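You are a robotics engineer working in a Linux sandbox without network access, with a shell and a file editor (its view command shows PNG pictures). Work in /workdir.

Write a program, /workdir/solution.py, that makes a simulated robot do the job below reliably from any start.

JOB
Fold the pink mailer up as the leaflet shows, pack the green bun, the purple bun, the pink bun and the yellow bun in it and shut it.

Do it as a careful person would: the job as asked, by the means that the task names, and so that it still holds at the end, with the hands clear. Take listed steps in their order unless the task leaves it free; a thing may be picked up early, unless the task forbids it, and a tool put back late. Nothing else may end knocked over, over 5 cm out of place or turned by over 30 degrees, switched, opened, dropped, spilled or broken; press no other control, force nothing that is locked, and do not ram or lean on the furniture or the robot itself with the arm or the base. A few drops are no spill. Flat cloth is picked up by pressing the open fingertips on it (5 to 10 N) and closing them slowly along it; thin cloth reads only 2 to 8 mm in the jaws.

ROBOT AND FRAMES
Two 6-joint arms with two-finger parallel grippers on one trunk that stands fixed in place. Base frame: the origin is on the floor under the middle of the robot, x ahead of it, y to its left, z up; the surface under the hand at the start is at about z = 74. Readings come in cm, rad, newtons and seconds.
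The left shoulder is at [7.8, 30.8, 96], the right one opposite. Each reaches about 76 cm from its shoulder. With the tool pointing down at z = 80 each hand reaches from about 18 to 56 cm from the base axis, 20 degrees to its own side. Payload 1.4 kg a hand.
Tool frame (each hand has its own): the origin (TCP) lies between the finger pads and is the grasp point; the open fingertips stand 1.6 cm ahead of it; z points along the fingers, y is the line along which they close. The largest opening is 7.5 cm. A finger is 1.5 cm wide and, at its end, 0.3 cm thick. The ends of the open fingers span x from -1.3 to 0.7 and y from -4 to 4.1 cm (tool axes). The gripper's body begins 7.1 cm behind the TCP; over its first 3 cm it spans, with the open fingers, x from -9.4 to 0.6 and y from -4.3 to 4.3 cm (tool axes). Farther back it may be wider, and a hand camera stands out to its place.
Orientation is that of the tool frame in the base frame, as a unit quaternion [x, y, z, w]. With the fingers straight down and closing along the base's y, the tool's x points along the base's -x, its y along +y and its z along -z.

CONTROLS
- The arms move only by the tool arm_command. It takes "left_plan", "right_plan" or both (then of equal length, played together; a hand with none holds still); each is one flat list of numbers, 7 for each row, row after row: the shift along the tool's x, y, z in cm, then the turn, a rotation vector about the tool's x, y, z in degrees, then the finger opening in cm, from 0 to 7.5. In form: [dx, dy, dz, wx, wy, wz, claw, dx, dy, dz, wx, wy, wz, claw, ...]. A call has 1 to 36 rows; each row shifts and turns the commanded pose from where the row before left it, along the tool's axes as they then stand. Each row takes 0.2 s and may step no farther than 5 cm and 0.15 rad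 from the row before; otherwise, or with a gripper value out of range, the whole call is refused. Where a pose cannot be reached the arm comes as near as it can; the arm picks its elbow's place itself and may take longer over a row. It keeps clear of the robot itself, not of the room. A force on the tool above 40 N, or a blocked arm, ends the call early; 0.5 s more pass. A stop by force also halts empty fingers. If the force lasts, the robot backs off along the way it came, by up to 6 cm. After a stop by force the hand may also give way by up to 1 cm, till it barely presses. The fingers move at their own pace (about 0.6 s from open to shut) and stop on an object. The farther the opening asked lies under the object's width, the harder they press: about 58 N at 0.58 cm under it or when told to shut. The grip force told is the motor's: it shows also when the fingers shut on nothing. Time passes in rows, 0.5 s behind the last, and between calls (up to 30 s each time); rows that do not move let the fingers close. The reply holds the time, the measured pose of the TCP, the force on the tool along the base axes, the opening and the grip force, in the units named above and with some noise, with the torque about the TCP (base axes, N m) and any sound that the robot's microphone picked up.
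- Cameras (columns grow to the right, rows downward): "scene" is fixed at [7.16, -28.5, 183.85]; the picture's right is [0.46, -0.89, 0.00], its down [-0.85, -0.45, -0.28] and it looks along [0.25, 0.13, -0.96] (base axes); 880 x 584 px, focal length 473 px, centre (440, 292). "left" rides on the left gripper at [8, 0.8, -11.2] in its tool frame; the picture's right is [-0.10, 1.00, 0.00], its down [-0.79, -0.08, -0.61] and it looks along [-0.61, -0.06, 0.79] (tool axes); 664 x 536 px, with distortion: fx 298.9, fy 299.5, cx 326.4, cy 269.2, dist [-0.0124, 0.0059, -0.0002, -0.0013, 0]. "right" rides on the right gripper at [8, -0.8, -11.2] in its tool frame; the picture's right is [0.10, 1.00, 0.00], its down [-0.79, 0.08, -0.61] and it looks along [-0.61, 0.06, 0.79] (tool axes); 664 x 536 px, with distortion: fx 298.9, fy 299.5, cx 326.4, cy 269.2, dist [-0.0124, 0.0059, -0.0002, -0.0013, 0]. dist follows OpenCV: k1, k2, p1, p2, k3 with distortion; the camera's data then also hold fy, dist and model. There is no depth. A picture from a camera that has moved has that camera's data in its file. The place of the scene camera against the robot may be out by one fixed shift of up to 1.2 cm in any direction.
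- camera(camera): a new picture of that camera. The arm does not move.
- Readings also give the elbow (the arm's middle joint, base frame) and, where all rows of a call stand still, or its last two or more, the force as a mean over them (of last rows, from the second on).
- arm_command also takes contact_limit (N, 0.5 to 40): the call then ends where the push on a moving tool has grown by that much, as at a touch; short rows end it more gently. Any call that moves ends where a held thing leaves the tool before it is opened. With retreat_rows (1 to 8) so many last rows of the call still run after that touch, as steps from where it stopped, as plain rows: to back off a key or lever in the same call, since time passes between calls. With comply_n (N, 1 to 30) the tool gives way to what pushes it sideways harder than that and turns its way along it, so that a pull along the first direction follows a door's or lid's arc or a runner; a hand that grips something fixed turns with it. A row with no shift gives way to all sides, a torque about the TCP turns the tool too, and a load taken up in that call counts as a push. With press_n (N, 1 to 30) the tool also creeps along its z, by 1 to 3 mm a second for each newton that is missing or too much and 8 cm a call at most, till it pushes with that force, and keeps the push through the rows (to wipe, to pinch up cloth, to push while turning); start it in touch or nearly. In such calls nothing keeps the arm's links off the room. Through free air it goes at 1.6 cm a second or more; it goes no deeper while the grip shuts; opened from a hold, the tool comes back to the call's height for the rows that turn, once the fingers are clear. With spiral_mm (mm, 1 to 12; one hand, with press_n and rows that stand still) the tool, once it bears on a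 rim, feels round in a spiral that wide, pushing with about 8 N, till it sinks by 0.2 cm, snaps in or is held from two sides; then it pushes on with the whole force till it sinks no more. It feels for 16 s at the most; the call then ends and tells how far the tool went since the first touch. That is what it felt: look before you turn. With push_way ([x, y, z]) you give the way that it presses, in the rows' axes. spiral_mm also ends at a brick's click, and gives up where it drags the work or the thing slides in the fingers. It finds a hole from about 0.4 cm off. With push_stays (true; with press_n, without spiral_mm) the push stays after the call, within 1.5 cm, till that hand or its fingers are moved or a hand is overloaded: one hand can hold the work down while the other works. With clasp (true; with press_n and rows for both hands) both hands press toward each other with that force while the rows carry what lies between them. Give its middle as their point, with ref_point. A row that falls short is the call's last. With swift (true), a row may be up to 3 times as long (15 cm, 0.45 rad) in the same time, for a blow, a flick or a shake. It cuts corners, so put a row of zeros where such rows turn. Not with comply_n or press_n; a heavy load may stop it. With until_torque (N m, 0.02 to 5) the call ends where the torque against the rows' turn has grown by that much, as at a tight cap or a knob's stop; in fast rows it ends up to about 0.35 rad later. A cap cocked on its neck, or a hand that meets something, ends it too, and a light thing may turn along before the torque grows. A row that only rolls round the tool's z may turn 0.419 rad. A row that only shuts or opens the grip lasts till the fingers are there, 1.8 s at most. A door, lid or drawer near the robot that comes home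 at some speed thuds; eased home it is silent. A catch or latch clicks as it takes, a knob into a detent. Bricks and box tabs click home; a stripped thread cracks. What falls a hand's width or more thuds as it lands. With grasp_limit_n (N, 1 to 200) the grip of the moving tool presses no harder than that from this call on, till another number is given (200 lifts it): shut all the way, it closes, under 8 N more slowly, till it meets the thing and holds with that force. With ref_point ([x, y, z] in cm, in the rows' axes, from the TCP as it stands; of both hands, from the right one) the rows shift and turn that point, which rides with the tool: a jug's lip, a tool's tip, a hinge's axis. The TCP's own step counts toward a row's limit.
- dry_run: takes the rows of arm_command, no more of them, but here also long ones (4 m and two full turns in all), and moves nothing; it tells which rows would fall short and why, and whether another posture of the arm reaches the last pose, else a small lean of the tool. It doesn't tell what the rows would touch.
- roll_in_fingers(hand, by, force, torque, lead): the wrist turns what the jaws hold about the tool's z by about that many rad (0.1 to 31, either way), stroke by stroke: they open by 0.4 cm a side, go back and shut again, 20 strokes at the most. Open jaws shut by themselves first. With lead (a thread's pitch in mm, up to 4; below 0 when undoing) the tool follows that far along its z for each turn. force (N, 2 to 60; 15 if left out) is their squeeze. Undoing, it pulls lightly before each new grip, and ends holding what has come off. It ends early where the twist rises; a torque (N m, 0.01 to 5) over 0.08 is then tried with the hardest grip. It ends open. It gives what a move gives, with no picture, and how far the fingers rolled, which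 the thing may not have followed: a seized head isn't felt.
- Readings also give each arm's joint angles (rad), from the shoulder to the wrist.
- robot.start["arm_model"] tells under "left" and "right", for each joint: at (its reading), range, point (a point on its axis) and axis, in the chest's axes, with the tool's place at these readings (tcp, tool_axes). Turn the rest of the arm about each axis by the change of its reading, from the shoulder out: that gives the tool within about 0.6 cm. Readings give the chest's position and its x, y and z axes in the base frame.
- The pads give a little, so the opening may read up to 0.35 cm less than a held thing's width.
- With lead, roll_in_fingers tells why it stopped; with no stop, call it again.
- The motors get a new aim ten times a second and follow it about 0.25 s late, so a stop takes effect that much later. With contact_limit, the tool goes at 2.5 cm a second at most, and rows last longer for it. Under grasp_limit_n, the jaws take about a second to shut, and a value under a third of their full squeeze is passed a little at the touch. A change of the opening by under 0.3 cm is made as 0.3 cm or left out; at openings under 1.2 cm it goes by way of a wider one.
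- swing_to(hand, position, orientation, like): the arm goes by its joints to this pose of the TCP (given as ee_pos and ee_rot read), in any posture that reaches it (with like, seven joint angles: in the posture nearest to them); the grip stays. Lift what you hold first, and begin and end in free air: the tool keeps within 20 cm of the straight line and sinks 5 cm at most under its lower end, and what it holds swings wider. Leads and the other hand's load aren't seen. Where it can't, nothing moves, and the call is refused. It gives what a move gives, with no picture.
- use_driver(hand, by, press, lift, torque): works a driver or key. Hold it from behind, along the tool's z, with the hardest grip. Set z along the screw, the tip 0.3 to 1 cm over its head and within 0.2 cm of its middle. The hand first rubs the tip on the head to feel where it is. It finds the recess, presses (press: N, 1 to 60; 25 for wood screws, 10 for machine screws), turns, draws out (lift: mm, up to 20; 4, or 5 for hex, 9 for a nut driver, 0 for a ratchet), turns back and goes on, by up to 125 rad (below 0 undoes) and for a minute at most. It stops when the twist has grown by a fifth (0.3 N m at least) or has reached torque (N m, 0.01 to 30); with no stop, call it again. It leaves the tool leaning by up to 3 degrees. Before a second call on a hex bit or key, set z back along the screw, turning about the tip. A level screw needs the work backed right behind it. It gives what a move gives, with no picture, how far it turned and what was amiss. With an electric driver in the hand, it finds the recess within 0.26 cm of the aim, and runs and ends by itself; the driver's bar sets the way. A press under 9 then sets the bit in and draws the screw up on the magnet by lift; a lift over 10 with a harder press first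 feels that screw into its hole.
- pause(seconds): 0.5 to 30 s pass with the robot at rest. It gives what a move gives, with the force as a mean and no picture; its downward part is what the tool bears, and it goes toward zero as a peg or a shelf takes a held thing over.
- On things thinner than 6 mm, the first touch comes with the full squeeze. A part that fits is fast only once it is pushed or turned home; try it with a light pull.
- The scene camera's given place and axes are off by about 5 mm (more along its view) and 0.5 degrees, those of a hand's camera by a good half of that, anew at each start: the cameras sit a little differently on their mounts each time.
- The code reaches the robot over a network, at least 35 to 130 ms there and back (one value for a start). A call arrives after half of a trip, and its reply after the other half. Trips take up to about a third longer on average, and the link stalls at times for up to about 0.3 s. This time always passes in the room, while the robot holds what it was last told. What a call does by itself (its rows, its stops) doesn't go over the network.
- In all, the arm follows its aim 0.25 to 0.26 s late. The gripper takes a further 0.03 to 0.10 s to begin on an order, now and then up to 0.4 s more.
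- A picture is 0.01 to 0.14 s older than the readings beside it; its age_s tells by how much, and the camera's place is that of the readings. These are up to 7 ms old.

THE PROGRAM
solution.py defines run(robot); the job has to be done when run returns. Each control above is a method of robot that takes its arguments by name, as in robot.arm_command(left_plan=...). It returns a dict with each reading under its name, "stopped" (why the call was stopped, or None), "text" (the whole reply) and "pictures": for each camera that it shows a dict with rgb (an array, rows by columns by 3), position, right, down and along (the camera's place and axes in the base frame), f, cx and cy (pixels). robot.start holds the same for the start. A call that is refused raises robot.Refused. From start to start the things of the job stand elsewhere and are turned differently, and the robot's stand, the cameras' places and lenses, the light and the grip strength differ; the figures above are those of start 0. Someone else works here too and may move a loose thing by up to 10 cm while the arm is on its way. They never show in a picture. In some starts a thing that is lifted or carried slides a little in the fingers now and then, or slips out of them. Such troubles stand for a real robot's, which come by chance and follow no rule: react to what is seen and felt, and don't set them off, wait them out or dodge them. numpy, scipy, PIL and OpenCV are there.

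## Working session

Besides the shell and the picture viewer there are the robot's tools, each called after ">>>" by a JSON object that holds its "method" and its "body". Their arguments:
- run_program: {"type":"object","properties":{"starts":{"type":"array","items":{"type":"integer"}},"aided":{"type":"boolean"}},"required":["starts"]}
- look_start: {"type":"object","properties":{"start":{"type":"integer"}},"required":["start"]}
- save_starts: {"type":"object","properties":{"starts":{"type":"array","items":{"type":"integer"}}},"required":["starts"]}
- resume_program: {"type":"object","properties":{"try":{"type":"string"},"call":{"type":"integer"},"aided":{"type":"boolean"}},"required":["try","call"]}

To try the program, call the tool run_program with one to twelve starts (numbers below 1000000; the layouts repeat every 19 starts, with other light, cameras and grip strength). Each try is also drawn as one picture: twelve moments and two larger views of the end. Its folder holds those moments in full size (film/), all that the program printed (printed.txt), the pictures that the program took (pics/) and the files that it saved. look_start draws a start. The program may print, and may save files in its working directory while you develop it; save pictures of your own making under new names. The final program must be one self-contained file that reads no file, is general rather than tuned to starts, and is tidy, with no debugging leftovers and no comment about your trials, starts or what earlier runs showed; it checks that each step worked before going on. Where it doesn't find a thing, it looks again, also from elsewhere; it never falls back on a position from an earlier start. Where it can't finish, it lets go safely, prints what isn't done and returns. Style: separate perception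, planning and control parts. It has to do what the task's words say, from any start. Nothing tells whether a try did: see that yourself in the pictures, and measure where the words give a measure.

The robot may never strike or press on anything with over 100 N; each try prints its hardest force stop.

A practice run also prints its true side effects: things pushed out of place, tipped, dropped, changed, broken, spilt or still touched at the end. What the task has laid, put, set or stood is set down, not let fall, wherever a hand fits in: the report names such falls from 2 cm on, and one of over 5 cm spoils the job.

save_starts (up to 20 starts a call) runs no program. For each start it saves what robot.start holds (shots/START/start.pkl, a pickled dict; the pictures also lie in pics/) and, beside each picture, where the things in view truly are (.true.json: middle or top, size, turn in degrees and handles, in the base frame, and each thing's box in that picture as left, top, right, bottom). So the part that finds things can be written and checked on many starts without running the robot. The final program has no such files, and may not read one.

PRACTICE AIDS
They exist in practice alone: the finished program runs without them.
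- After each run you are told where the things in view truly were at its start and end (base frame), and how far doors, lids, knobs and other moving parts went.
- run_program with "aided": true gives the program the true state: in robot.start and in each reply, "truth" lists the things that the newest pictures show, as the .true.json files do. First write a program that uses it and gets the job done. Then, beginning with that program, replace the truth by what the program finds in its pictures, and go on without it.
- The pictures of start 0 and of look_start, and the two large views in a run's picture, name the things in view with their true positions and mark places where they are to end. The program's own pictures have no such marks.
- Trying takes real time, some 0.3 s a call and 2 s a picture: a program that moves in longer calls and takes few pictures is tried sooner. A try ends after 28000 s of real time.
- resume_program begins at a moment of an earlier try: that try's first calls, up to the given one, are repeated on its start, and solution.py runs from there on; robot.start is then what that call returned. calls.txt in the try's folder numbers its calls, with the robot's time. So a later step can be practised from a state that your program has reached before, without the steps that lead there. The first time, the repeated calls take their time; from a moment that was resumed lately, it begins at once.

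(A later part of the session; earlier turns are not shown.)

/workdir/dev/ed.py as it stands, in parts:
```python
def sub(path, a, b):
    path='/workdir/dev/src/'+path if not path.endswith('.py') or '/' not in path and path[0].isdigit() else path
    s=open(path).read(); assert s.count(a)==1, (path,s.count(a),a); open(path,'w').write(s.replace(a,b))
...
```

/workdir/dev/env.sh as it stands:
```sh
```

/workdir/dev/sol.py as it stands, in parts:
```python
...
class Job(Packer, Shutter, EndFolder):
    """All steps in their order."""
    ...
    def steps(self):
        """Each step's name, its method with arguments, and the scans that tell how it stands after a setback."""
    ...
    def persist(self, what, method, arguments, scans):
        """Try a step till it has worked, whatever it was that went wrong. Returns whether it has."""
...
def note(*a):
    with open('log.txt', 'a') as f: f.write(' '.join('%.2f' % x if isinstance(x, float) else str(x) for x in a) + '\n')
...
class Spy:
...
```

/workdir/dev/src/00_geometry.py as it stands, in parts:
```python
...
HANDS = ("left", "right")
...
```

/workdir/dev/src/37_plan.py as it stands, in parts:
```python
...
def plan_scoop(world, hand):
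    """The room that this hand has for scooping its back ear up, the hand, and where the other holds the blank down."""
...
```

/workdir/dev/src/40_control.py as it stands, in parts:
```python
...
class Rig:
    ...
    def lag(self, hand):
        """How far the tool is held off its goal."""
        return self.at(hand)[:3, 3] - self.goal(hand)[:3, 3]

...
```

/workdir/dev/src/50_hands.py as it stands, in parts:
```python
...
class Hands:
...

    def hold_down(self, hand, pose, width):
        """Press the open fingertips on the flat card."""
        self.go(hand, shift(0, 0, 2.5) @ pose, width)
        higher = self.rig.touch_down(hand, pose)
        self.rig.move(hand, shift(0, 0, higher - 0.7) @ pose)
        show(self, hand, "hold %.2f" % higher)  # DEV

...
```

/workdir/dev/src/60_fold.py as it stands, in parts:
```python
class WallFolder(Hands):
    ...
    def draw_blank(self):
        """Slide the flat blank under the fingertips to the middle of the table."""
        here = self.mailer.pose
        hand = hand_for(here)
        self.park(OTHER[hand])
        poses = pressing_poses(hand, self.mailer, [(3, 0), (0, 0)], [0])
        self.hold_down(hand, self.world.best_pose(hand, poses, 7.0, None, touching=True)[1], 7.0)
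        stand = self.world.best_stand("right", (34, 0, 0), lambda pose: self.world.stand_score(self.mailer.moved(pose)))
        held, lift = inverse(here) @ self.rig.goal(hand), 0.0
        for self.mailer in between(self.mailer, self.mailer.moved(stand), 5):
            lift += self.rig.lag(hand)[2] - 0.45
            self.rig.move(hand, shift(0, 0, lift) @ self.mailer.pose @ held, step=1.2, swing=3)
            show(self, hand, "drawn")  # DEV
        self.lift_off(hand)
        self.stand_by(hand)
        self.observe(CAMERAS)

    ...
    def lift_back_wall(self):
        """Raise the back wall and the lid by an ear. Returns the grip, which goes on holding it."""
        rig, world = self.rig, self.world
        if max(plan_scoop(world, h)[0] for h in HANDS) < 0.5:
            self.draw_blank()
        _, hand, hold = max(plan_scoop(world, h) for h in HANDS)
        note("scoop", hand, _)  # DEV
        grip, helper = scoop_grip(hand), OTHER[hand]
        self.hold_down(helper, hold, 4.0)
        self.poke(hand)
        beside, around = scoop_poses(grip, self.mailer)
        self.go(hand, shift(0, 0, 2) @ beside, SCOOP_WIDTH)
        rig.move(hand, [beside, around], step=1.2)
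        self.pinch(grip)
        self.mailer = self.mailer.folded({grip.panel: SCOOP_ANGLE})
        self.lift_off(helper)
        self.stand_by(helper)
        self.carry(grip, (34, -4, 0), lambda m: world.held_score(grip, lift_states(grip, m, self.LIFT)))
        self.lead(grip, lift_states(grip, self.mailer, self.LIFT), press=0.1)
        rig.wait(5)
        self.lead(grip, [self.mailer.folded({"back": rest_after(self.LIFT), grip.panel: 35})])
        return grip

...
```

View /workdir/pics/m.png

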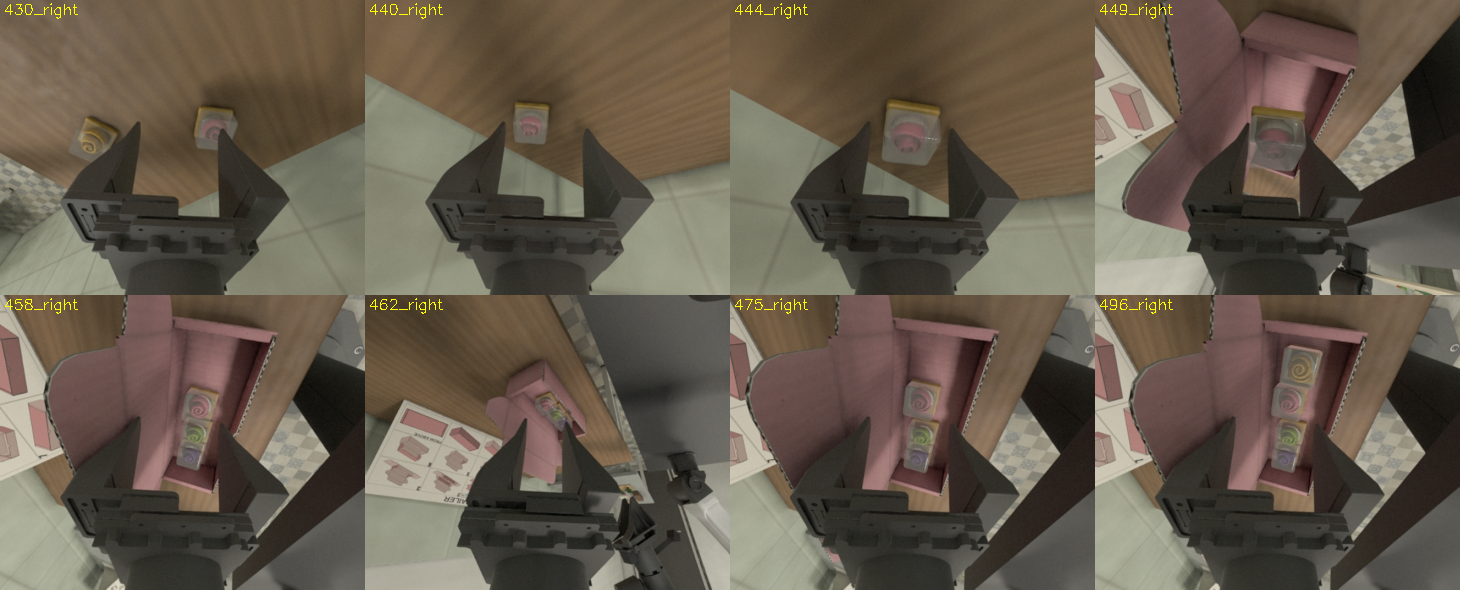

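```bash
cd /workdir/runs; grep -l " drawn " 08[37]_start*/log.txt 077_start*/log.txt; cd /workdir/dev; . ./env.sh; python3 - <<'EOF'
from ed import *
sub('50_hands.py','''    def hold_down(self, hand, pose, width):
        """Press the open fingertips on the flat card."""''','''    def hold_down(self, hand, pose, width, press):
        """Press the open fingertips on the flat card, by aiming so far below it."""''')
sub('50_hands.py','higher - 0.7) @ pose)','higher - press) @ pose)')
sub('60_fold.py','touching=True)[1], 7.0)','touching=True)[1], 7.0, 0.4)')
sub('60_fold.py','self.rig.lag(hand)[2] - 0.45','self.rig.lag(hand)[2] - 0.33')
sub('60_fold.py','self.hold_down(helper, hold, 4.0)','self.hold_down(helper, hold, 4.0, 0.7)')
EOF
cat > x_draw.py <<'EOF'
@guarded
def run(robot):
    job=Job(Spy(robot))
    for s in list(job.steps())[:2]: job.persist(*s)
    note('scores',[plan_scoop(job.world,h)[0] for h in HANDS])
    job.draw_blank()
    note('scores',[plan_scoop(job.world,h)[0] for h in HANDS])
EOF
./build.sh x_draw.py
```

```text
083_start26/log.txt
083_start46/log.txt
083_start52/log.txt
087_start45/log.txt
077_start27/log.txt
077_start33/log.txt
```

>>> {"method": "run_program", "body": {"starts": [103,102,109,46,27], "aided": true}}

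```text
start 103: the program ran to its end; ended at 97 s after 83 calls; force stops 0; side effects: none; picture: runs/091_start103/film.png
truly, at the start (base frame, cm): pink mailer middle [36.2, -21.6, 74.1], turned -92.0 degrees; green bun middle [54.6, 14.8, 76.0], turned -12.0 degrees; pink mailer inside top [36.6, -21.6, 74.3], turned -92.0 degrees; purple bun middle [33.5, 20.3, 76.0], turned -31.0 degrees; pink bun middle [41.9, -54.0, 76.0], turned -140.0 degrees; yellow bun middle [65.5, -38.8, 76.0], turned 55.0 degrees; pink mailer left front ear middle [28.7, -6.5, 74.1], turned to -0.0 degrees (shut 90.0, open 0.0); pink mailer left inner wall middle [37.2, 1.3, 74.1], turned to -0.0 degrees (shut 90.0, open 0.0); pink mailer left wall top middle [37.0, -2.1, 74.1], turned to -0.0 degrees (shut 90.0, open 0.0); pink mailer left outer wall middle [36.9, -5.6, 74.1], turned to -0.0 degrees (shut 90.0, open 0.0); pink mailer front wall middle [27.9, -21.2, 74.1], turned to 0.0 degrees (shut 90.0, open 0.0); pink mailer right front ear middle [27.4, -35.9, 74.1], turned to -0.0 degrees (shut 90.0, open 0.0); pink mailer right outer wall middle [35.5, -37.5, 74.1], turned to -0.0 degrees (shut 90.0, open 0.0); pink mailer right wall top middle [35.3, -41.0, 74.1], turned to -0.0 degrees (shut 90.0, open 0.0); pink mailer left back ear middle [45.0, -7.2, 74.1], turned to 0.0 degrees (shut 90.0, open 0.0); pink mailer back wall middle [44.5, -21.9, 74.1], turned to -0.0 degrees (shut 90.0, open 0.0)
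truly, at the end (base frame, cm): pink mailer middle [33.0, -7.8, 74.2], turned -93.0 degrees; green bun middle [48.9, 43.9, 76.0], turned 0.0 degrees; pink mailer inside top [33.4, -7.8, 74.3], turned -93.0 degrees; purple bun middle [31.1, 43.9, 76.0], turned 0.0 degrees; yellow bun middle [65.5, -38.8, 76.0], turned 55.0 degrees; pink mailer right front ear middle [24.2, -22.2, 74.2], turned to 0.0 degrees (shut 90.0, open 0.0); pink mailer right outer wall middle [32.2, -23.8, 74.2], turned to 0.0 degrees (shut 90.0, open 0.0); pink mailer right wall top middle [32.1, -27.3, 74.2], turned to -0.0 degrees (shut 90.0, open 0.0); pink mailer right inner wall middle [31.9, -30.7, 74.2], turned to 0.0 degrees (shut 90.0, open 0.0); pink mailer front wall middle [24.7, -7.4, 74.2], turned to 0.1 degrees (shut 90.0, open 0.0); pink mailer right back ear middle [40.4, -22.9, 74.2], turned to 0.0 degrees (shut 90.0, open 0.0); pink mailer left inner wall middle [34.0, 15.1, 74.2], turned to -0.0 degrees (shut 90.0, open 0.0); pink mailer back wall middle [41.3, -8.2, 74.2], turned to 0.0 degrees (shut 90.0, open 0.0); pink mailer left wall top middle [33.9, 11.7, 74.2], turned to -0.0 degrees (shut 90.0, open 0.0); pink mailer right lid wing middle [48.7, -22.5, 74.2], turned to 0.1 degrees (shut 90.0, open 0.0); pink mailer left front ear middle [25.5, 7.3, 74.2], turned to 0.0 degrees (shut 90.0, open 0.0)
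truly, parts that move: pink mailer left front ear turns from 90 (shut) to 0 (open) degrees: -0 at the start, -0 to -0 on the way, 0 at the end; pink mailer left inner wall turns from 90 (shut) to 0 (open) degrees: -0 at the start, -0 to -0 on the way, -0 at the end; pink mailer left wall top turns from 90 (shut) to 0 (open) degrees: -0 at the start, -0 to -0 on the way, -0 at the end; pink mailer left outer wall turns from 90 (shut) to 0 (open) degrees: -0 at the start, -0 to 0.5 on the way, 0.1 at the end; pink mailer front wall turns from 90 (shut) to 0 (open) degrees: 0 at the start, 0 to 0.1 on the way, 0.1 at the end; pink mailer right front ear turns from 90 (shut) to 0 (open) degrees: -0 at the start, -0 to -0 on the way, 0 at the end; pink mailer right outer wall turns from 90 (shut) to 0 (open) degrees: -0 at the start, -0 to 0.1 on the way, 0 at the end; pink mailer right wall top turns from 90 (shut) to 0 (open) degrees: -0 at the start, -0 to -0 on the way, -0 at the end

start 102: the program ran to its end; ended at 112 s after 92 calls; force stops 0; side effects: none; picture: runs/091_start102/film.png
truly, at the start (base frame, cm): pink mailer middle [38.2, -9.4, 74.1], turned -112.0 degrees; green bun middle [55.5, 29.6, 76.0], turned 94.0 degrees; pink mailer inside top [38.6, -9.6, 74.3], turned -112.0 degrees; purple bun middle [60.1, 17.3, 76.0], turned -8.0 degrees; pink bun middle [66.5, -33.9, 76.0], turned 95.0 degrees; yellow bun middle [53.2, -44.2, 76.0], turned 170.0 degrees; pink mailer right front ear middle [25.1, -20.1, 74.1], turned to -0.0 degrees (shut 90.0, open 0.0); pink mailer right outer wall middle [32.2, -24.3, 74.1], turned to -0.0 degrees (shut 90.0, open 0.0); pink mailer right wall top middle [31.0, -27.5, 74.1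], turned to -0.0 degrees (shut 90.0, open 0.0); pink mailer front wall middle [30.5, -6.3, 74.1], turned to 0.0 degrees (shut 90.0, open 0.0); pink mailer right inner wall middle [29.7, -30.6, 74.1], turned to -0.0 degrees (shut 90.0, open 0.0); pink mailer right back ear middle [40.3, -26.1, 74.1], turned to 0.0 degrees (shut 90.0, open 0.0); pink mailer back wall middle [45.9, -12.5, 74.1], turned to -0.0 degrees (shut 90.0, open 0.0); pink mailer right lid wing middle [48.2, -28.5, 74.1], turned to 0.0 degrees (shut 90.0, open 0.0); pink mailer lid middle [53.5, -15.5, 74.1], turned to -0.0 degrees (shut 90.0, open 0.0); pink mailer left front ear middle [36.1, 7.3, 74.1], turned to -0.0 degrees (shut 90.0, open 0.0)
truly, at the end (base frame, cm): pink mailer middle [34.3, -2.7, 74.1], turned -110.0 degrees; green bun middle [49.7, 44.4, 76.0], turned 90.0 degrees; pink mailer inside top [34.7, -2.8, 74.3], turned -110.0 degrees; purple bun middle [38.1, 44.5, 76.0], turned 87.0 degrees; pink bun middle [66.5, -33.9, 76.0], turned 95.0 degrees; yellow bun middle [53.2, -44.2, 76.0], turned 170.0 degrees; pink mailer right inner wall middle [26.5, -24.2, 74.2], turned to 0.0 degrees (shut 90.0, open 0.0); pink mailer right wall top middle [27.7, -21.0, 74.2], turned to 0.0 degrees (shut 90.0, open 0.0); pink mailer right front ear middle [21.6, -13.8, 74.2], turned to 0.0 degrees (shut 90.0, open 0.0); pink mailer right outer wall middle [28.9, -17.7, 74.2], turned to 0.0 degrees (shut 90.0, open 0.0); pink mailer right back ear middle [37.0, -19.3, 74.2], turned to 0.1 degrees (shut 90.0, open 0.0); pink mailer front wall middle [26.6, 0.1, 74.2], turned to 0.1 degrees (shut 90.0, open 0.0); pink mailer left inner wall middle [42.2, 18.8, 74.2], turned to 0.0 degrees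 (shut 90.0, open 0.0); pink mailer right lid wing middle [45.0, -21.5, 74.2], turned to 0.0 degrees (shut 90.0, open 0.0); pink mailer left front ear middle [31.7, 14.0, 74.2], turned to 0.0 degrees (shut 90.0, open 0.0); pink mailer left wall top middle [41.0, 15.6, 74.2], turned to 0.0 degrees (shut 90.0, open 0.0)
truly, parts that move: pink mailer right front ear turns from 90 (shut) to 0 (open) degrees: -0 at the start, -0 to -0 on the way, 0 at the end; pink mailer right outer wall turns from 90 (shut) to 0 (open) degrees: -0 at the start, -0 to 0.1 on the way, 0 at the end; pink mailer right wall top turns from 90 (shut) to 0 (open) degrees: -0 at the start, -0 to -0 on the way, 0 at the end; pink mailer front wall turns from 90 (shut) to 0 (open) degrees: 0 at the start, 0 to 0.1 on the way, 0.1 at the end; pink mailer right inner wall turns from 90 (shut) to 0 (open) degrees: -0 at the start, -0 to -0 on the way, 0 at the end; pink mailer right back ear turns from 90 (shut) to 0 (open) degrees: 0 at the start, 0 to 0.1 on the way, 0.1 at the end; pink mailer back wall turns from 90 (shut) to 0 (open) degrees: -0 at the start, -0 to -0 on the way, 0 at the end; pink mailer right lid wing turns from 90 (shut) to 0 (open) degrees: 0 at the start, 0 to 0 on the way, 0 at the end
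could not clear the table: the purple bun is not as it was seen

start 109: the program ran to its end; ended at 141 s after 113 calls; force stops 0; side effects: none; picture: runs/091_start109/film.png
truly, at the start (base frame, cm): pink mailer middle [38.9, -10.8, 74.1], turned -105.0 degrees; green bun middle [54.7, 17.6, 76.0], turned -72.0 degrees; pink mailer inside top [39.2, -10.9, 74.3], turned -105.0 degrees; purple bun middle [66.8, 16.0, 76.0], turned 28.0 degrees; pink bun middle [56.4, -37.9, 76.0], turned -170.0 degrees; yellow bun middle [45.4, -38.2, 76.0], turned -177.0 degrees; pink mailer right outer wall middle [34.8, -26.3, 74.1], turned to -0.0 degrees (shut 90.0, open 0.0); pink mailer right wall top middle [34.0, -29.6, 74.1], turned to -0.0 degrees (shut 90.0, open 0.0); pink mailer right back ear middle [43.0, -27.1, 74.1], turned to 0.0 degrees (shut 90.0, open 0.0); pink mailer right inner wall middle [33.1, -32.9, 74.1], turned to -0.0 degrees (shut 90.0, open 0.0); pink mailer right front ear middle [27.3, -23.0, 74.1], turned to -0.0 degrees (shut 90.0, open 0.0); pink mailer right lid wing middle [51.2, -28.4, 74.1], turned to 0.0 degrees (shut 90.0, open 0.0); pink mailer back wall middle [46.9, -12.9, 74.1], turned to -0.0 degrees (shut 90.0, open 0.0); pink mailer front wall middle [30.8, -8.7, 74.1], turned to 0.0 degrees (shut 90.0, open 0.0); pink mailer lid middle [54.8, -14.9, 74.1], turned to -0.0 degrees (shut 90.0, open 0.0); pink mailer tuck flap middle [62.3, -16.8, 74.1], turned to -0.0 degrees (shut 90.0, open 0.0)
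truly, at the end (base frame, cm): pink mailer middle [34.9, -2.1, 74.2], turned -104.0 degrees; green bun middle [50.5, 48.8, 76.0], turned -90.0 degrees; pink mailer inside top [35.3, -2.1, 74.3], turned -104.0 degrees; purple bun middle [38.3, 48.8, 76.0], turned 1.0 degrees; pink bun middle [32.8, -48.8, 76.0], turned 90.0 degrees; yellow bun middle [44.9, -48.7, 76.0], turned -180.0 degrees; pink mailer right front ear middle [23.5, -14.5, 74.2], turned to -0.0 degrees (shut 90.0, open 0.0); pink mailer right inner wall middle [29.5, -24.3, 74.2], turned to 0.0 degrees (shut 90.0, open 0.0); pink mailer right wall top middle [30.3, -21.0, 74.2], turned to 0.0 degrees (shut 90.0, open 0.0); pink mailer right outer wall middle [31.1, -17.6, 74.2], turned to -0.0 degrees (shut 90.0, open 0.0); pink mailer right back ear middle [39.3, -18.3, 74.2], turned to 0.0 degrees (shut 90.0, open 0.0); pink mailer front wall middle [26.9, -0.1, 74.2], turned to 0.1 degrees (shut 90.0, open 0.0); pink mailer left inner wall middle [40.3, 20.2, 74.2], turned to -0.0 degrees (shut 90.0, open 0.0); pink mailer left wall top middle [39.5, 16.9, 74.2], turned to -0.0 degrees (shut 90.0, open 0.0); pink mailer left front ear middle [30.5, 14.2, 74.2], turned to 0.0 degrees (shut 90.0, open 0.0); pink mailer right lid wing middle [47.6, -19.5, 74.2], turned to 0.1 degrees (shut 90.0, open 0.0)
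truly, parts that move: pink mailer right outer wall turns from 90 (shut) to 0 (open) degrees: -0 at the start, -0 to -0 on the way, -0 at the end; pink mailer right wall top turns from 90 (shut) to 0 (open) degrees: -0 at the start, -0 to -0 on the way, 0 at the end; pink mailer right back ear turns from 90 (shut) to 0 (open) degrees: 0 at the start, 0 to 0 on the way, 0 at the end; pink mailer right inner wall turns from 90 (shut) to 0 (open) degrees: -0 at the start, -0 to -0 on the way, 0 at the end; pink mailer right front ear turns from 90 (shut) to 0 (open) degrees: -0 at the start, -0 to -0 on the way, -0 at the end; pink mailer right lid wing turns from 90 (shut) to 0 (open) degrees: 0 at the start, 0 to 0.1 on the way, 0.1 at the end; pink mailer back wall turns from 90 (shut) to 0 (open) degrees: -0 at the start, -0 to -0 on the way, 0 at the end; pink mailer front wall turns from 90 (shut) to 0 (open) degrees: 0 at the start, 0 to 0.1 on the way, 0.1 at the end

start 46: the program ran to its end; ended at 97 s after 79 calls; force stops 0; side effects: none; picture: runs/091_start46/film.png
truly, at the start (base frame, cm): pink mailer middle [36.2, -21.6, 74.1], turned -92.0 degrees; green bun middle [54.6, 14.8, 76.0], turned -12.0 degrees; pink mailer inside top [36.6, -21.6, 74.3], turned -92.0 degrees; purple bun middle [33.5, 20.3, 76.0], turned -31.0 degrees; pink bun middle [41.9, -54.0, 76.0], turned -140.0 degrees; yellow bun middle [65.5, -38.8, 76.0], turned 55.0 degrees; pink mailer left front ear middle [28.7, -6.5, 74.1], turned to -0.0 degrees (shut 90.0, open 0.0); pink mailer left wall top middle [37.0, -2.1, 74.1], turned to -0.0 degrees (shut 90.0, open 0.0); pink mailer left inner wall middle [37.2, 1.3, 74.1], turned to -0.0 degrees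 (shut 90.0, open 0.0); pink mailer left outer wall middle [36.9, -5.6, 74.1], turned to -0.0 degrees (shut 90.0, open 0.0); pink mailer left back ear middle [45.0, -7.2, 74.1], turned to 0.0 degrees (shut 90.0, open 0.0); pink mailer front wall middle [27.9, -21.2, 74.1], turned to 0.0 degrees (shut 90.0, open 0.0); pink mailer right front ear middle [27.4, -35.9, 74.1], turned to -0.0 degrees (shut 90.0, open 0.0); pink mailer right outer wall middle [35.5, -37.5, 74.1], turned to -0.0 degrees (shut 90.0, open 0.0); pink mailer right wall top middle [35.3, -41.0, 74.1], turned to -0.0 degrees (shut 90.0, open 0.0); pink mailer right inner wall middle [35.2, -44.4, 74.1], turned to -0.0 degrees (shut 90.0, open 0.0)
truly, at the end (base frame, cm): pink mailer middle [34.4, -7.4, 74.2], turned -93.0 degrees; green bun middle [51.2, 43.5, 76.0], turned -1.0 degrees; pink mailer inside top [34.8, -7.4, 74.3], turned -93.0 degrees; purple bun middle [33.5, 43.9, 76.0], turned 0.0 degrees; pink bun middle [41.9, -54.0, 76.0], turned -140.0 degrees; yellow bun middle [65.5, -38.8, 76.0], turned 55.0 degrees; pink mailer right front ear middle [25.4, -21.6, 74.2], turned to 0.0 degrees (shut 90.0, open 0.0); pink mailer right outer wall middle [33.5, -23.4, 74.2], turned to 0.0 degrees (shut 90.0, open 0.0); pink mailer right wall top middle [33.3, -26.8, 74.2], turned to -0.1 degrees (shut 90.0, open 0.0); pink mailer right inner wall middle [33.1, -30.2, 74.2], turned to 0.0 degrees (shut 90.0, open 0.0); pink mailer front wall middle [26.1, -6.9, 74.2], turned to 0.2 degrees (shut 90.0, open 0.0); pink mailer right back ear middle [41.7, -22.6, 74.2], turned to 0.0 degrees (shut 90.0, open 0.0); pink mailer left inner wall middle [35.7, 15.5, 74.2], turned to 0.0 degrees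 (shut 90.0, open 0.0); pink mailer back wall middle [42.7, -7.9, 74.2], turned to 0.0 degrees (shut 90.0, open 0.0); pink mailer left wall top middle [35.5, 12.1, 74.2], turned to 0.0 degrees (shut 90.0, open 0.0); pink mailer right lid wing middle [50.0, -22.3, 74.2], turned to 0.1 degrees (shut 90.0, open 0.0)
truly, parts that move: pink mailer left front ear turns from 90 (shut) to 0 (open) degrees: -0 at the start, -0 to -0 on the way, 0 at the end; pink mailer left wall top turns from 90 (shut) to 0 (open) degrees: -0 at the start, -0 to -0 on the way, 0 at the end; pink mailer left inner wall turns from 90 (shut) to 0 (open) degrees: -0 at the start, -0 to -0 on the way, 0 at the end; pink mailer left outer wall turns from 90 (shut) to 0 (open) degrees: -0 at the start, -0 to 0.6 on the way, 0 at the end; pink mailer left back ear turns from 90 (shut) to 0 (open) degrees: 0 at the start, 0 to 0.2 on the way, 0.2 at the end; pink mailer front wall turns from 90 (shut) to 0 (open) degrees: 0 at the start, 0 to 0.2 on the way, 0.2 at the end; pink mailer right front ear turns from 90 (shut) to 0 (open) degrees: -0 at the start, -0 to -0 on the way, 0 at the end; pink mailer right outer wall turns from 90 (shut) to 0 (open) degrees: -0 at the start, -0 to 0.1 on the way, 0 at the end

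start 27: the program ran to its end; ended at 100 s after 86 calls; force stops 0; side effects: none; picture: runs/091_start27/film.png
truly, at the start (base frame, cm): pink mailer middle [36.2, -21.6, 74.1], turned -92.0 degrees; green bun middle [54.6, 14.8, 76.0], turned -12.0 degrees; pink mailer inside top [36.6, -21.6, 74.3], turned -92.0 degrees; purple bun middle [33.5, 20.3, 76.0], turned -31.0 degrees; pink bun middle [41.9, -54.0, 76.0], turned -140.0 degrees; yellow bun middle [65.5, -38.8, 76.0], turned 55.0 degrees; pink mailer right outer wall middle [35.5, -37.5, 74.1], turned to -0.0 degrees (shut 90.0, open 0.0); pink mailer left front ear middle [28.7, -6.5, 74.1], turned to -0.0 degrees (shut 90.0, open 0.0); pink mailer right back ear middle [43.7, -36.6, 74.1], turned to 0.0 degrees (shut 90.0, open 0.0); pink mailer right wall top middle [35.3, -41.0, 74.1], turned to -0.0 degrees (shut 90.0, open 0.0); pink mailer left inner wall middle [37.2, 1.3, 74.1], turned to -0.0 degrees (shut 90.0, open 0.0); pink mailer left wall top middle [37.0, -2.1, 74.1], turned to -0.0 degrees (shut 90.0, open 0.0); pink mailer right front ear middle [27.4, -35.9, 74.1], turned to -0.0 degrees (shut 90.0, open 0.0); pink mailer left outer wall middle [36.9, -5.6, 74.1], turned to -0.0 degrees (shut 90.0, open 0.0); pink mailer right inner wall middle [35.2, -44.4, 74.1], turned to -0.0 degrees (shut 90.0, open 0.0); pink mailer back wall middle [44.5, -21.9, 74.1], turned to -0.0 degrees (shut 90.0, open 0.0)
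truly, at the end (base frame, cm): pink mailer middle [34.9, -10.6, 74.2], turned -92.0 degrees; green bun middle [51.7, 44.0, 76.0], turned -1.0 degrees; pink mailer inside top [35.3, -10.6, 74.3], turned -92.0 degrees; purple bun middle [33.8, 44.3, 76.0], turned 0.0 degrees; pink bun middle [41.9, -54.0, 76.0], turned -140.0 degrees; yellow bun middle [65.5, -38.8, 76.0], turned 55.0 degrees; pink mailer right front ear middle [26.1, -25.0, 74.2], turned to 0.0 degrees (shut 90.0, open 0.0); pink mailer front wall middle [26.6, -10.2, 74.2], turned to 0.1 degrees (shut 90.0, open 0.0); pink mailer right outer wall middle [34.2, -26.5, 74.2], turned to -0.0 degrees (shut 90.0, open 0.0); pink mailer right wall top middle [34.1, -30.0, 74.2], turned to 0.0 degrees (shut 90.0, open 0.0); pink mailer right inner wall middle [33.9, -33.4, 74.2], turned to 0.0 degrees (shut 90.0, open 0.0); pink mailer right back ear middle [42.4, -25.7, 74.2], turned to 0.3 degrees (shut 90.0, open 0.0); pink mailer back wall middle [43.2, -10.9, 74.2], turned to 0.0 degrees (shut 90.0, open 0.0); pink mailer left front ear middle [27.4, 4.5, 74.2], turned to 0.0 degrees (shut 90.0, open 0.0); pink mailer left inner wall middle [35.9, 12.3, 74.2], turned to -0.0 degrees (shut 90.0, open 0.0); pink mailer right lid wing middle [50.7, -25.3, 74.2], turned to 0.1 degrees (shut 90.0, open 0.0)
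truly, parts that move: pink mailer right outer wall turns from 90 (shut) to 0 (open) degrees: -0 at the start, -0 to -0 on the way, -0 at the end; pink mailer left front ear turns from 90 (shut) to 0 (open) degrees: -0 at the start, -0 to -0 on the way, 0 at the end; pink mailer right back ear turns from 90 (shut) to 0 (open) degrees: 0 at the start, 0 to 0.3 on the way, 0.3 at the end; pink mailer right wall top turns from 90 (shut) to 0 (open) degrees: -0 at the start, -0 to -0 on the way, 0 at the end; pink mailer left inner wall turns from 90 (shut) to 0 (open) degrees: -0 at the start, -0 to -0 on the way, -0 at the end; pink mailer left wall top turns from 90 (shut) to 0 (open) degrees: -0 at the start, -0 to -0 on the way, 0 at the end; pink mailer right front ear turns from 90 (shut) to 0 (open) degrees: -0 at the start, -0 to -0 on the way, 0 at the end; pink mailer left outer wall turns from 90 (shut) to 0 (open) degrees: -0 at the start, -0 to 0.2 on the way, -0 at the end
```

```bash
cd /workdir/runs; for d in 091_start*; do echo $d; grep -A12 "^scores" $d/log.txt | cut -c1-135; done
```

```text
091_start102
scores [np.float64(-9.211279242837708), np.float64(-8.788720757162292)]
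t102 #82 hold 0.11 r p 2.9 0.1 2.0 e -0.11 0.05 0.43 r 0.3 0.6 0.1 F -0 -1 6 | (38.2 -9.4 -22) 
stand [34  0  0] [34.  0.  0.] 1.50
t103 #83 drawn r p 3.5 -0.2 2.1 e 0.46 -0.22 0.40 r -0.2 -0.6 -0.5 F 5 -2 10 | (37.8 -8.3 -22) 
t104 #84 drawn r p 3.7 -0.1 2.2 e 0.65 -0.13 0.40 r -0.4 -0.9 -0.4 F 2 -2 9 | (37.0 -6.6 -22) 
t105 #85 drawn r p 3.5 -0.1 2.2 e 0.52 -0.09 0.37 r -0.1 -1.1 -0.5 F 0 -2 5 | (36.1 -5.1 -21) 
t106 #86 drawn r p 3.6 -0.1 2.2 e 0.59 -0.14 0.34 r -0.4 -1.2 -0.3 F 0 -2 5 | (35.3 -3.9 -21) 
t107 #87 drawn r p 3.4 -0.2 2.3 e 0.45 -0.15 0.40 r -0.4 -1.0 -0.4 F 1 -2 4 | (34.4 -2.7 -20) 
t111 #92 see lrs 34.70 -2.42 -19.3 moved [  0.7   -2.42 -19.25] share 0.86/555  | (34.3 -2.7 -20) 
scores [np.float64(-9.192533304380982), np.float64(1.2668605916307836)]
091_start103
scores [np.float64(-9.021856985040966), np.float64(-8.978143014959034)]
t86 #73 hold 0.04 r p 3.0 0.1 1.9 e -0.02 0.07 0.39 r 0.2 0.5 0.2 F 1 -1 13 | (36.2 -21.6 -2) 
stand [34  0  0] [34.  0.  0.] 1.50
t88 #74 drawn r p 3.2 -1.4 2.2 e 0.24 -1.44 0.57 r -3.3 -0.2 0.7 F 3 -8 18 | (35.8 -19.7 -3) 
t89 #75 drawn r p 3.0 -1.4 2.3 e 0.05 -1.40 0.44 r -3.1 -0.3 0.9 F 2 -6 15 | (35.0 -16.1 -3) 
t91 #76 drawn r p 3.0 -1.1 2.3 e -0.04 -1.13 0.34 r -2.7 0.2 0.6 F 2 -6 10 | (34.2 -12.8 -3) 
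t92 #77 drawn r p 2.9 -1.1 2.4 e -0.07 -1.14 0.42 r -2.2 -0.0 0.8 F 1 -4 10 | (33.6 -10.3 -3) 
t93 #78 drawn r p 2.9 -1.2 2.4 e -0.11 -1.22 0.41 r -2.2 0.0 0.6 F 2 -5 9 | (33.0 -7.9 -3) 
t97 #83 see lrs 33.82 -7.04 -2.3 moved [-0.18 -7.04 -2.35] share 0.89/390  | (33.0 -7.8 -3) 
scores [np.float64(1.0500813929790123), np.float64(1.0964392822627052)]
091_start109
scores [np.float64(-9.146731508508283), np.float64(0.01801141784702434)]
t130 #103 hold 0.08 r p 3.0 0.1 2.0 e -0.04 0.14 0.39 r 0.1 0.5 -0.0 F -1 -0 8 | (38.9 -10.8 -15) 
stand [34  0  0] [34.  0.  0.] 1.50
t132 #104 drawn r p 3.5 -0.4 2.1 e 0.48 -0.44 0.42 r -0.7 -0.7 -0.1 F 3 -4 9 | (38.5 -9.6 -14) 
t133 #105 drawn r p 3.5 -0.4 2.1 e 0.52 -0.41 0.37 r -1.1 -0.8 0.1 F 2 -4 10 | (37.7 -7.7 -14) 
t134 #106 drawn r p 3.6 -0.5 2.1 e 0.57 -0.49 0.36 r -1.1 -1.2 0.2 F 3 -5 11 | (36.9 -5.8 -14) 
t135 #107 drawn r p 3.4 -0.5 2.2 e 0.45 -0.52 0.38 r -0.8 -0.9 0.2 F 1 -4 7 | (35.8 -3.9 -14) 
t136 #108 drawn r p 3.4 -0.6 2.2 e 0.42 -0.60 0.36 r -1.1 -0.6 0.1 F 1 -4 8 | (34.9 -2.1 -14) 
t140 #113 see lrs 33.97 -2.07 -13.8 moved [ -0.03  -2.07 -13.81] share 0.85/491  | (34.9 -2.1 -14) 
scores [np.float64(-9.138061594181707), np.float64(1.2107526610034531)]
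091_start27
scores [np.float64(-9.024378281836505), np.float64(-8.975621718163495)]
t89 #76 hold 0.06 r p 3.1 0.0 2.0 e 0.13 0.05 0.40 r 0.3 0.1 0.4 F 2 1 12 | (36.2 -21.6 -2) 
stand [34  0  0] [34.  0.  0.] 1.50
t90 #77 drawn r p 2.9 -1.1 2.1 e -0.06 -1.08 0.50 r -2.1 0.1 0.9 F 2 -6 13 | (35.9 -19.8 -3) 
t92 #78 drawn r p 2.8 -1.0 2.3 e -0.22 -1.01 0.47 r -2.1 0.1 0.6 F 1 -4 6 | (35.5 -17.1 -3) 
t93 #79 drawn r p 2.9 -0.6 2.3 e -0.13 -0.61 0.35 r -1.4 0.2 0.5 F -1 -4 4 | (35.3 -14.5 -3) 
t94 #80 drawn r p 3.0 -0.4 2.3 e 0.00 -0.44 0.39 r -0.7 0.1 0.6 F 0 -2 4 | (35.1 -12.6 -3) 
t96 #81 drawn r p 3.0 -0.6 2.4 e -0.05 -0.56 0.41 r -0.8 0.3 0.5 F -0 -3 4 | (34.9 -10.6 -2) 
t99 #86 see lrs 32.79 -10.26 -2.5 moved [ -1.21 -10.26  -2.54] share 0.85/469  | (34.9 -10.6 -2) 
scores [np.float64(0.7538099181358277), np.float64(0.4364854288233627)]
091_start46
scores [np.float64(-9.019800810137022), np.float64(-8.980199189862978)]
t86 #69 hold 0.03 r p 2.8 0.1 1.9 e -0.18 0.08 0.40 r 0.1 0.6 0.3 F -1 1 13 | (36.2 -21.6 -2) 
stand [34  0  0] [34.  0.  0.] 1.50
t87 #70 drawn r p 2.9 -1.6 2.2 e -0.08 -1.56 0.56 r -3.5 0.3 1.2 F 2 -7 17 | (36.0 -20.0 -3) 
t89 #71 drawn r p 2.8 -1.5 2.3 e -0.22 -1.53 0.43 r -3.6 0.4 0.9 F 1 -6 14 | (35.5 -16.8 -3) 
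t90 #72 drawn r p 2.7 -1.3 2.3 e -0.30 -1.32 0.36 r -2.8 0.5 0.9 F 0 -5 10 | (35.1 -13.6 -3) 
t91 #73 drawn r p 2.7 -1.3 2.4 e -0.30 -1.29 0.41 r -2.7 0.8 0.9 F 0 -5 9 | (34.8 -10.6 -3) 
t93 #74 drawn r p 2.7 -1.2 2.5 e -0.30 -1.18 0.42 r -2.6 0.6 0.9 F -0 -4 9 | (34.4 -7.5 -3) 
t96 #79 see lrs 33.17 -6.40 -2.9 moved [-0.83 -6.4  -2.89] share 0.84/381  | (34.4 -7.4 -3) 
scores [np.float64(0.9282784658416862), np.float64(1.1001019822564038)]
```

```bash
cd /workdir/dev && ls && cat env.sh final.sh build.sh && ls src && grep -n "def draw_blank" -A75 src/*
```

```text
__pycache__
build.sh
cal1.py
cal2.py
cal3.py
cal4.py
cases.pkl
devtail.py
e1.py
e10.py
e2.py
e3.py
e4.py
e5.py
e6.py
e7.py
e8.py
e9.py
ed.py
env.sh
ex1.py
ex2.py
ex3.py
ex4.py
fake.py
final.sh
final_v1.py
fit2_011_start10.pkl
fit2_011_start13.pkl
fit_011_start10.pkl
fit_011_start13.pkl
flat.py
fz.py
kin.py
layouts.pkl
ld.py
lg.sh
lint.py
log.txt
mont.py
reg.py
scan_data.pkl
sm.sh
sol.py
src
src_087
src_prewrap
t1.py
tb1.py
tb2.py
tb3.py
tl1.py
tl2.py
trays.py
ts1.py
ts2.py
ts3.py
ts4.py
ts5.py
tt1.py
util.py
vis.py
x1.py
x_a.py
x_clamp.py
x_data.py
x_draw.py
x_full.py
x_pack.py
x_peek.py
xlib.py
#!/bin/bash
# the tidy, self-contained program
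cd /workdir/dev; (cat src/[0-8]*.py | grep -v '# DEV$'; printf 'def run(robot):\n    Job(robot).run()\n') > /workdir/solution.py
python3 -m py_compile /workdir/solution.py && python3 lint.py /workdir/solution.py
#!/bin/bash
# usage: build.sh exp.py  -> dev solution with an experiment tail
cd /workdir/dev; cat src/[0-8]*.py devtail.py $1 > /workdir/solution.py; cat src/[0-8]*.py devtail.py > /workdir/dev/sol.py; python3 -m py_compile /workdir/solution.py
00_geometry.py
10_arm.py
20_mailer.py
30_vision.py
32_track.py
33_things.py
34_buns.py
35_room.py
37_plan.py
38_planbuns.py
40_control.py
50_hands.py
60_fold.py
70_pack.py
75_shut.py
80_job.py
src/60_fold.py:6:    def draw_blank(self):
src/60_fold.py-7-        """Slide the flat blank under the fingertips to the middle of the table."""
src/60_fold.py-8-        here = self.mailer.pose
src/60_fold.py-9-        hand = hand_for(here)
src/60_fold.py-10-        self.park(OTHER[hand])
src/60_fold.py-11-        poses = pressing_poses(hand, self.mailer, [(3, 0), (0, 0)], [0])
src/60_fold.py-12-        self.hold_down(hand, self.world.best_pose(hand, poses, 7.0, None, touching=True)[1], 7.0, 0.4)
src/60_fold.py-13-        stand = self.world.best_stand("right", (34, 0, 0), lambda pose: self.world.stand_score(self.mailer.moved(pose)))
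src/60_fold.py-14-        held, lift = inverse(here) @ self.rig.goal(hand), 0.0
src/60_fold.py-15-        for self.mailer in between(self.mailer, self.mailer.moved(stand), 5):
src/60_fold.py-16-            lift += self.rig.lag(hand)[2] - 0.33
src/60_fold.py-17-            self.rig.move(hand, shift(0, 0, lift) @ self.mailer.pose @ held, step=1.2, swing=3)
src/60_fold.py-18-            show(self, hand, "drawn")  # DEV
src/60_fold.py-19-        self.lift_off(hand)
src/60_fold.py-20-        self.stand_by(hand)
src/60_fold.py-21-        self.observe(CAMERAS)
src/60_fold.py-22-
src/60_fold.py-23-    def poke(self, hand):
src/60_fold.py-24-        """Rub the back ear's edge up with one pad, till the ear stays off the table."""
src/60_fold.py-25-        rig, ear, reach = self.rig, hand + " back ear", 4.75
src/60_fold.py-26-        for push in (1.3, 1.8):
src/60_fold.py-27-            self.go(hand, poke_pose(hand, self.mailer, reach + 0.8, 2.5), POKE_WIDTH)
src/60_fold.py-28-            self.observe([hand])
src/60_fold.py-29-            table = rig.touch_down(hand, poke_pose(hand, self.mailer, reach + 0.8, 0.0))
src/60_fold.py-30-            show(self, hand, "table %.2f" % table)  # DEV
src/60_fold.py-31-            path = [(reach + 0.8, -0.1), (reach - push, -0.1), (reach - push, -0.1)]
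src/60_fold.py-32-            path += [(reach * cosd(a) - push, reach * sind(a)) for a in (3, 6, 10, 15, 20, 25, 30, 35, 40, 42, 42, 42)]
src/60_fold.py-33-            rig.move(hand, [poke_pose(hand, self.mailer, out, table + up) for out, up in path], step=0.6)
src/60_fold.py-34-            show(self, hand, "poked")  # DEV
src/60_fold.py-35-            rig.move(hand, poke_pose(hand, self.mailer, reach + 1.5, 4.0), step=1.5)
src/60_fold.py-36-            self.observe([hand], [scan_of(ear, 0, 38, 2)])
src/60_fold.py-37-            if self.mailer.angles[ear] >= 7:
src/60_fold.py-38-                break
src/60_fold.py-39-        self.expect(ear, 7)
src/60_fold.py-40-
src/60_fold.py-41-    def lift_back_wall(self):
src/60_fold.py-42-        """Raise the back wall and the lid by an ear. Returns the grip, which goes on holding it."""
src/60_fold.py-43-        rig, world = self.rig, self.world
src/60_fold.py-44-        if max(plan_scoop(world, h)[0] for h in HANDS) < 0.5:
src/60_fold.py-45-            self.draw_blank()
src/60_fold.py-46-        _, hand, hold = max(plan_scoop(world, h) for h in HANDS)
src/60_fold.py-47-        note("scoop", hand, _)  # DEV
src/60_fold.py-48-        grip, helper = scoop_grip(hand), OTHER[hand]
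src/60_fold.py-49-        self.hold_down(helper, hold, 4.0, 0.7)
src/60_fold.py-50-        self.poke(hand)
src/60_fold.py-51-        beside, around = scoop_poses(grip, self.mailer)
src/60_fold.py-52-        self.go(hand, shift(0, 0, 2) @ beside, SCOOP_WIDTH)
src/60_fold.py-53-        rig.move(hand, [beside, around], step=1.2)
src/60_fold.py-54-        self.pinch(grip)
src/60_fold.py-55-        self.mailer = self.mailer.folded({grip.panel: SCOOP_ANGLE})
src/60_fold.py-56-        self.lift_off(helper)
src/60_fold.py-57-        self.stand_by(helper)
src/60_fold.py-58-        self.carry(grip, (34, -4, 0), lambda m: world.held_score(grip, lift_states(grip, m, self.LIFT)))
src/60_fold.py-59-        self.lead(grip, lift_states(grip, self.mailer, self.LIFT), press=0.1)
src/60_fold.py-60-        rig.wait(5)
src/60_fold.py-61-        self.lead(grip, [self.mailer.folded({"back": rest_after(self.LIFT), grip.panel: 35})])
src/60_fold.py-62-        return grip
src/60_fold.py-63-
src/60_fold.py-64-    def change_hands(self, first):
src/60_fold.py-65-        """Pass the back wall to the other hand, whose ear is still flat. Returns its grip."""
src/60_fold.py-66-        world, second = self.world, ear_grip(OTHER[first.hand], "back")
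src/60_fold.py-67-
src/60_fold.py-68-        def score(m):
src/60_fold.py-69-            raised = m.folded({"back": 58})
src/60_fold.py-70-            return min(world.held_score(first, [m, raised]),
src/60_fold.py-71-                       world.held_score(second, [raised] + between(raised, m.folded({"back": 120}), 3), 4.0))
src/60_fold.py-72-
src/60_fold.py-73-        self.carry(first, (35, -6, 8), score)
src/60_fold.py-74-        self.lead(first, [self.mailer.folded({"back": 60})], press=0.1)
src/60_fold.py-75-        self.take(second, scans=[scan_of("back", 45, 63)])
src/60_fold.py-76-        self.let_go(first.hand)
src/60_fold.py-77-        self.mailer = self.mailer.folded({first.panel: min(24, self.mailer.angles[first.panel])})
src/60_fold.py-78-        self.stand_by(first.hand)
src/60_fold.py-79-        return second
src/60_fold.py-80-
src/60_fold.py-81-    def crease(self, grip, wish):
```

```bash
cd /workdir/dev && . ./env.sh && cat ed.py && grep -n "def hold_down" -A22 src/* && python3 - <<'E'
from ed import sub
sub('src/60_fold.py','touching=True)[1], 7.0, 0.4)','touching=True)[1], 7.0, 0.5)')
sub('src/60_fold.py','self.rig.lag(hand)[2] - 0.33','self.rig.lag(hand)[2] - 0.37')
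sub('src/60_fold.py','''        if max(plan_scoop(world, h)[0] for h in HANDS) < 0.5:
            self.draw_blank()
        _, hand, hold = max(plan_scoop(world, h) for h in HANDS)
        note("scoop", hand, _)  # DEV
''','''        score, hand, hold = max(plan_scoop(world, h) for h in HANDS)
        for _ in range(2):
            if score < 0.5:
                self.draw_blank()
                score, hand, hold = max(plan_scoop(world, h) for h in HANDS)
        note("scoop", hand, score)  # DEV
''')
E
./final.sh; diff final_v1.py ../solution.py
```

```text
def sub(path, a, b):
    path='/workdir/dev/src/'+path if not path.endswith('.py') or '/' not in path and path[0].isdigit() else path
    s=open(path).read(); assert s.count(a)==1, (path,s.count(a),a); open(path,'w').write(s.replace(a,b))
def between(path, a, b, new):
    path='/workdir/dev/src/'+path
    s=open(path).read(); i=s.index(a); j=s.index(b,i) if b else len(s); open(path,'w').write(s[:i]+new+s[j:])
src/50_hands.py:185:    def hold_down(self, hand, pose, width, press):
src/50_hands.py-186-        """Press the open fingertips on the flat card, by aiming so far below it."""
src/50_hands.py-187-        self.go(hand, shift(0, 0, 2.5) @ pose, width)
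src/50_hands.py-188-        higher = self.rig.touch_down(hand, pose)
src/50_hands.py-189-        self.rig.move(hand, shift(0, 0, higher - press) @ pose)
src/50_hands.py-190-        show(self, hand, "hold %.2f" % higher)  # DEV
src/50_hands.py-191-
src/50_hands.py-192-    def lift_off(self, hand):
src/50_hands.py-193-        self.rig.nudge(hand, (0, 0, 3.5))
src/50_hands.py-194-
src/50_hands.py-195-    def pinch(self, grip):
src/50_hands.py-196-        """Shut the fingers on a flap."""
src/50_hands.py-197-        hand = grip.hand
src/50_hands.py-198-        self.rig.move(hand, self.rig.goal(hand), 0.0, rest=3, grasp_limit_n=200)
src/50_hands.py-199-        show(self, hand, "pinch %.2f" % self.rig.width(hand))  # DEV
src/50_hands.py-200-        if not 0.08 < self.rig.width(hand) < 0.7:
src/50_hands.py-201-            raise Setback("the %s hand missed a flap" % hand)
src/50_hands.py-202-        self.grips[hand] = grip
src/50_hands.py-203-
src/50_hands.py-204-    def take(self, grip, opening=3.0, back=4.0, bend=(), scans=(), cameras=()):
src/50_hands.py-205-        """Take hold of a flap that stands free. Shutting the fingers changes the creases by `bend`."""
src/50_hands.py-206-        def held():
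src/50_hands.py-207-            return self.mailer.folded({name: self.mailer.angles[name] + by for name, by in bend})
2887 lines
2102,2103c2102,2103
<     def hold_down(self, hand, pose, width):
<         """Press the open fingertips on the flat card."""
---
>     def hold_down(self, hand, pose, width, press):
>         """Press the open fingertips on the flat card, by aiming so far below it."""
2106c2106
<         self.rig.move(hand, shift(0, 0, higher - 0.7) @ pose)
---
>         self.rig.move(hand, shift(0, 0, higher - press) @ pose)
2219c2219
<         self.hold_down(hand, self.world.best_pose(hand, poses, 7.0, None, touching=True)[1], 7.0)
---
>         self.hold_down(hand, self.world.best_pose(hand, poses, 7.0, None, touching=True)[1], 7.0, 0.5)
2223c2223
<             lift += self.rig.lag(hand)[2] - 0.45
---
>             lift += self.rig.lag(hand)[2] - 0.37
2248,2250c2248,2252
<         if max(plan_scoop(world, h)[0] for h in HANDS) < 0.5:
<             self.draw_blank()
<         _, hand, hold = max(plan_scoop(world, h) for h in HANDS)
---
>         score, hand, hold = max(plan_scoop(world, h) for h in HANDS)
>         for _ in range(2):
>             if score < 0.5:
>                 self.draw_blank()
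>                 score, hand, hold = max(plan_scoop(world, h) for h in HANDS)
2252c2254
<         self.hold_down(helper, hold, 4.0)
---
>         self.hold_down(helper, hold, 4.0, 0.7)
```

```bash
cd /workdir/dev && . ./env.sh && ./final.sh && diff final_v1.py ../solution.py | head -50; tail -5 ../solution.py; grep -c DEV ../solution.py; ls -d ../*/ | tail -20
```

```text
2887 lines
2102,2103c2102,2103
<     def hold_down(self, hand, pose, width):
<         """Press the open fingertips on the flat card."""
---
>     def hold_down(self, hand, pose, width, press):
>         """Press the open fingertips on the flat card, by aiming so far below it."""
2106c2106
<         self.rig.move(hand, shift(0, 0, higher - 0.7) @ pose)
---
>         self.rig.move(hand, shift(0, 0, higher - press) @ pose)
2219c2219
<         self.hold_down(hand, self.world.best_pose(hand, poses, 7.0, None, touching=True)[1], 7.0)
---
>         self.hold_down(hand, self.world.best_pose(hand, poses, 7.0, None, touching=True)[1], 7.0, 0.5)
2223c2223
<             lift += self.rig.lag(hand)[2] - 0.45
---
>             lift += self.rig.lag(hand)[2] - 0.37
2248,2250c2248,2252
<         if max(plan_scoop(world, h)[0] for h in HANDS) < 0.5:
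<             self.draw_blank()
<         _, hand, hold = max(plan_scoop(world, h) for h in HANDS)
---
>         score, hand, hold = max(plan_scoop(world, h) for h in HANDS)
>         for _ in range(2):
>             if score < 0.5:
>                 self.draw_blank()
>                 score, hand, hold = max(plan_scoop(world, h) for h in HANDS)
2252c2254
<         self.hold_down(helper, hold, 4.0)
---
>         self.hold_down(helper, hold, 4.0, 0.7)
        print("not done: " + "; ".join(step[0] for step in steps) if steps else "the mailer is folded, packed and shut")


def run(robot):
    Job(robot).run()
0
../__pycache__/
../dev/
../pics/
../runs/
../shots/
../start0/
```

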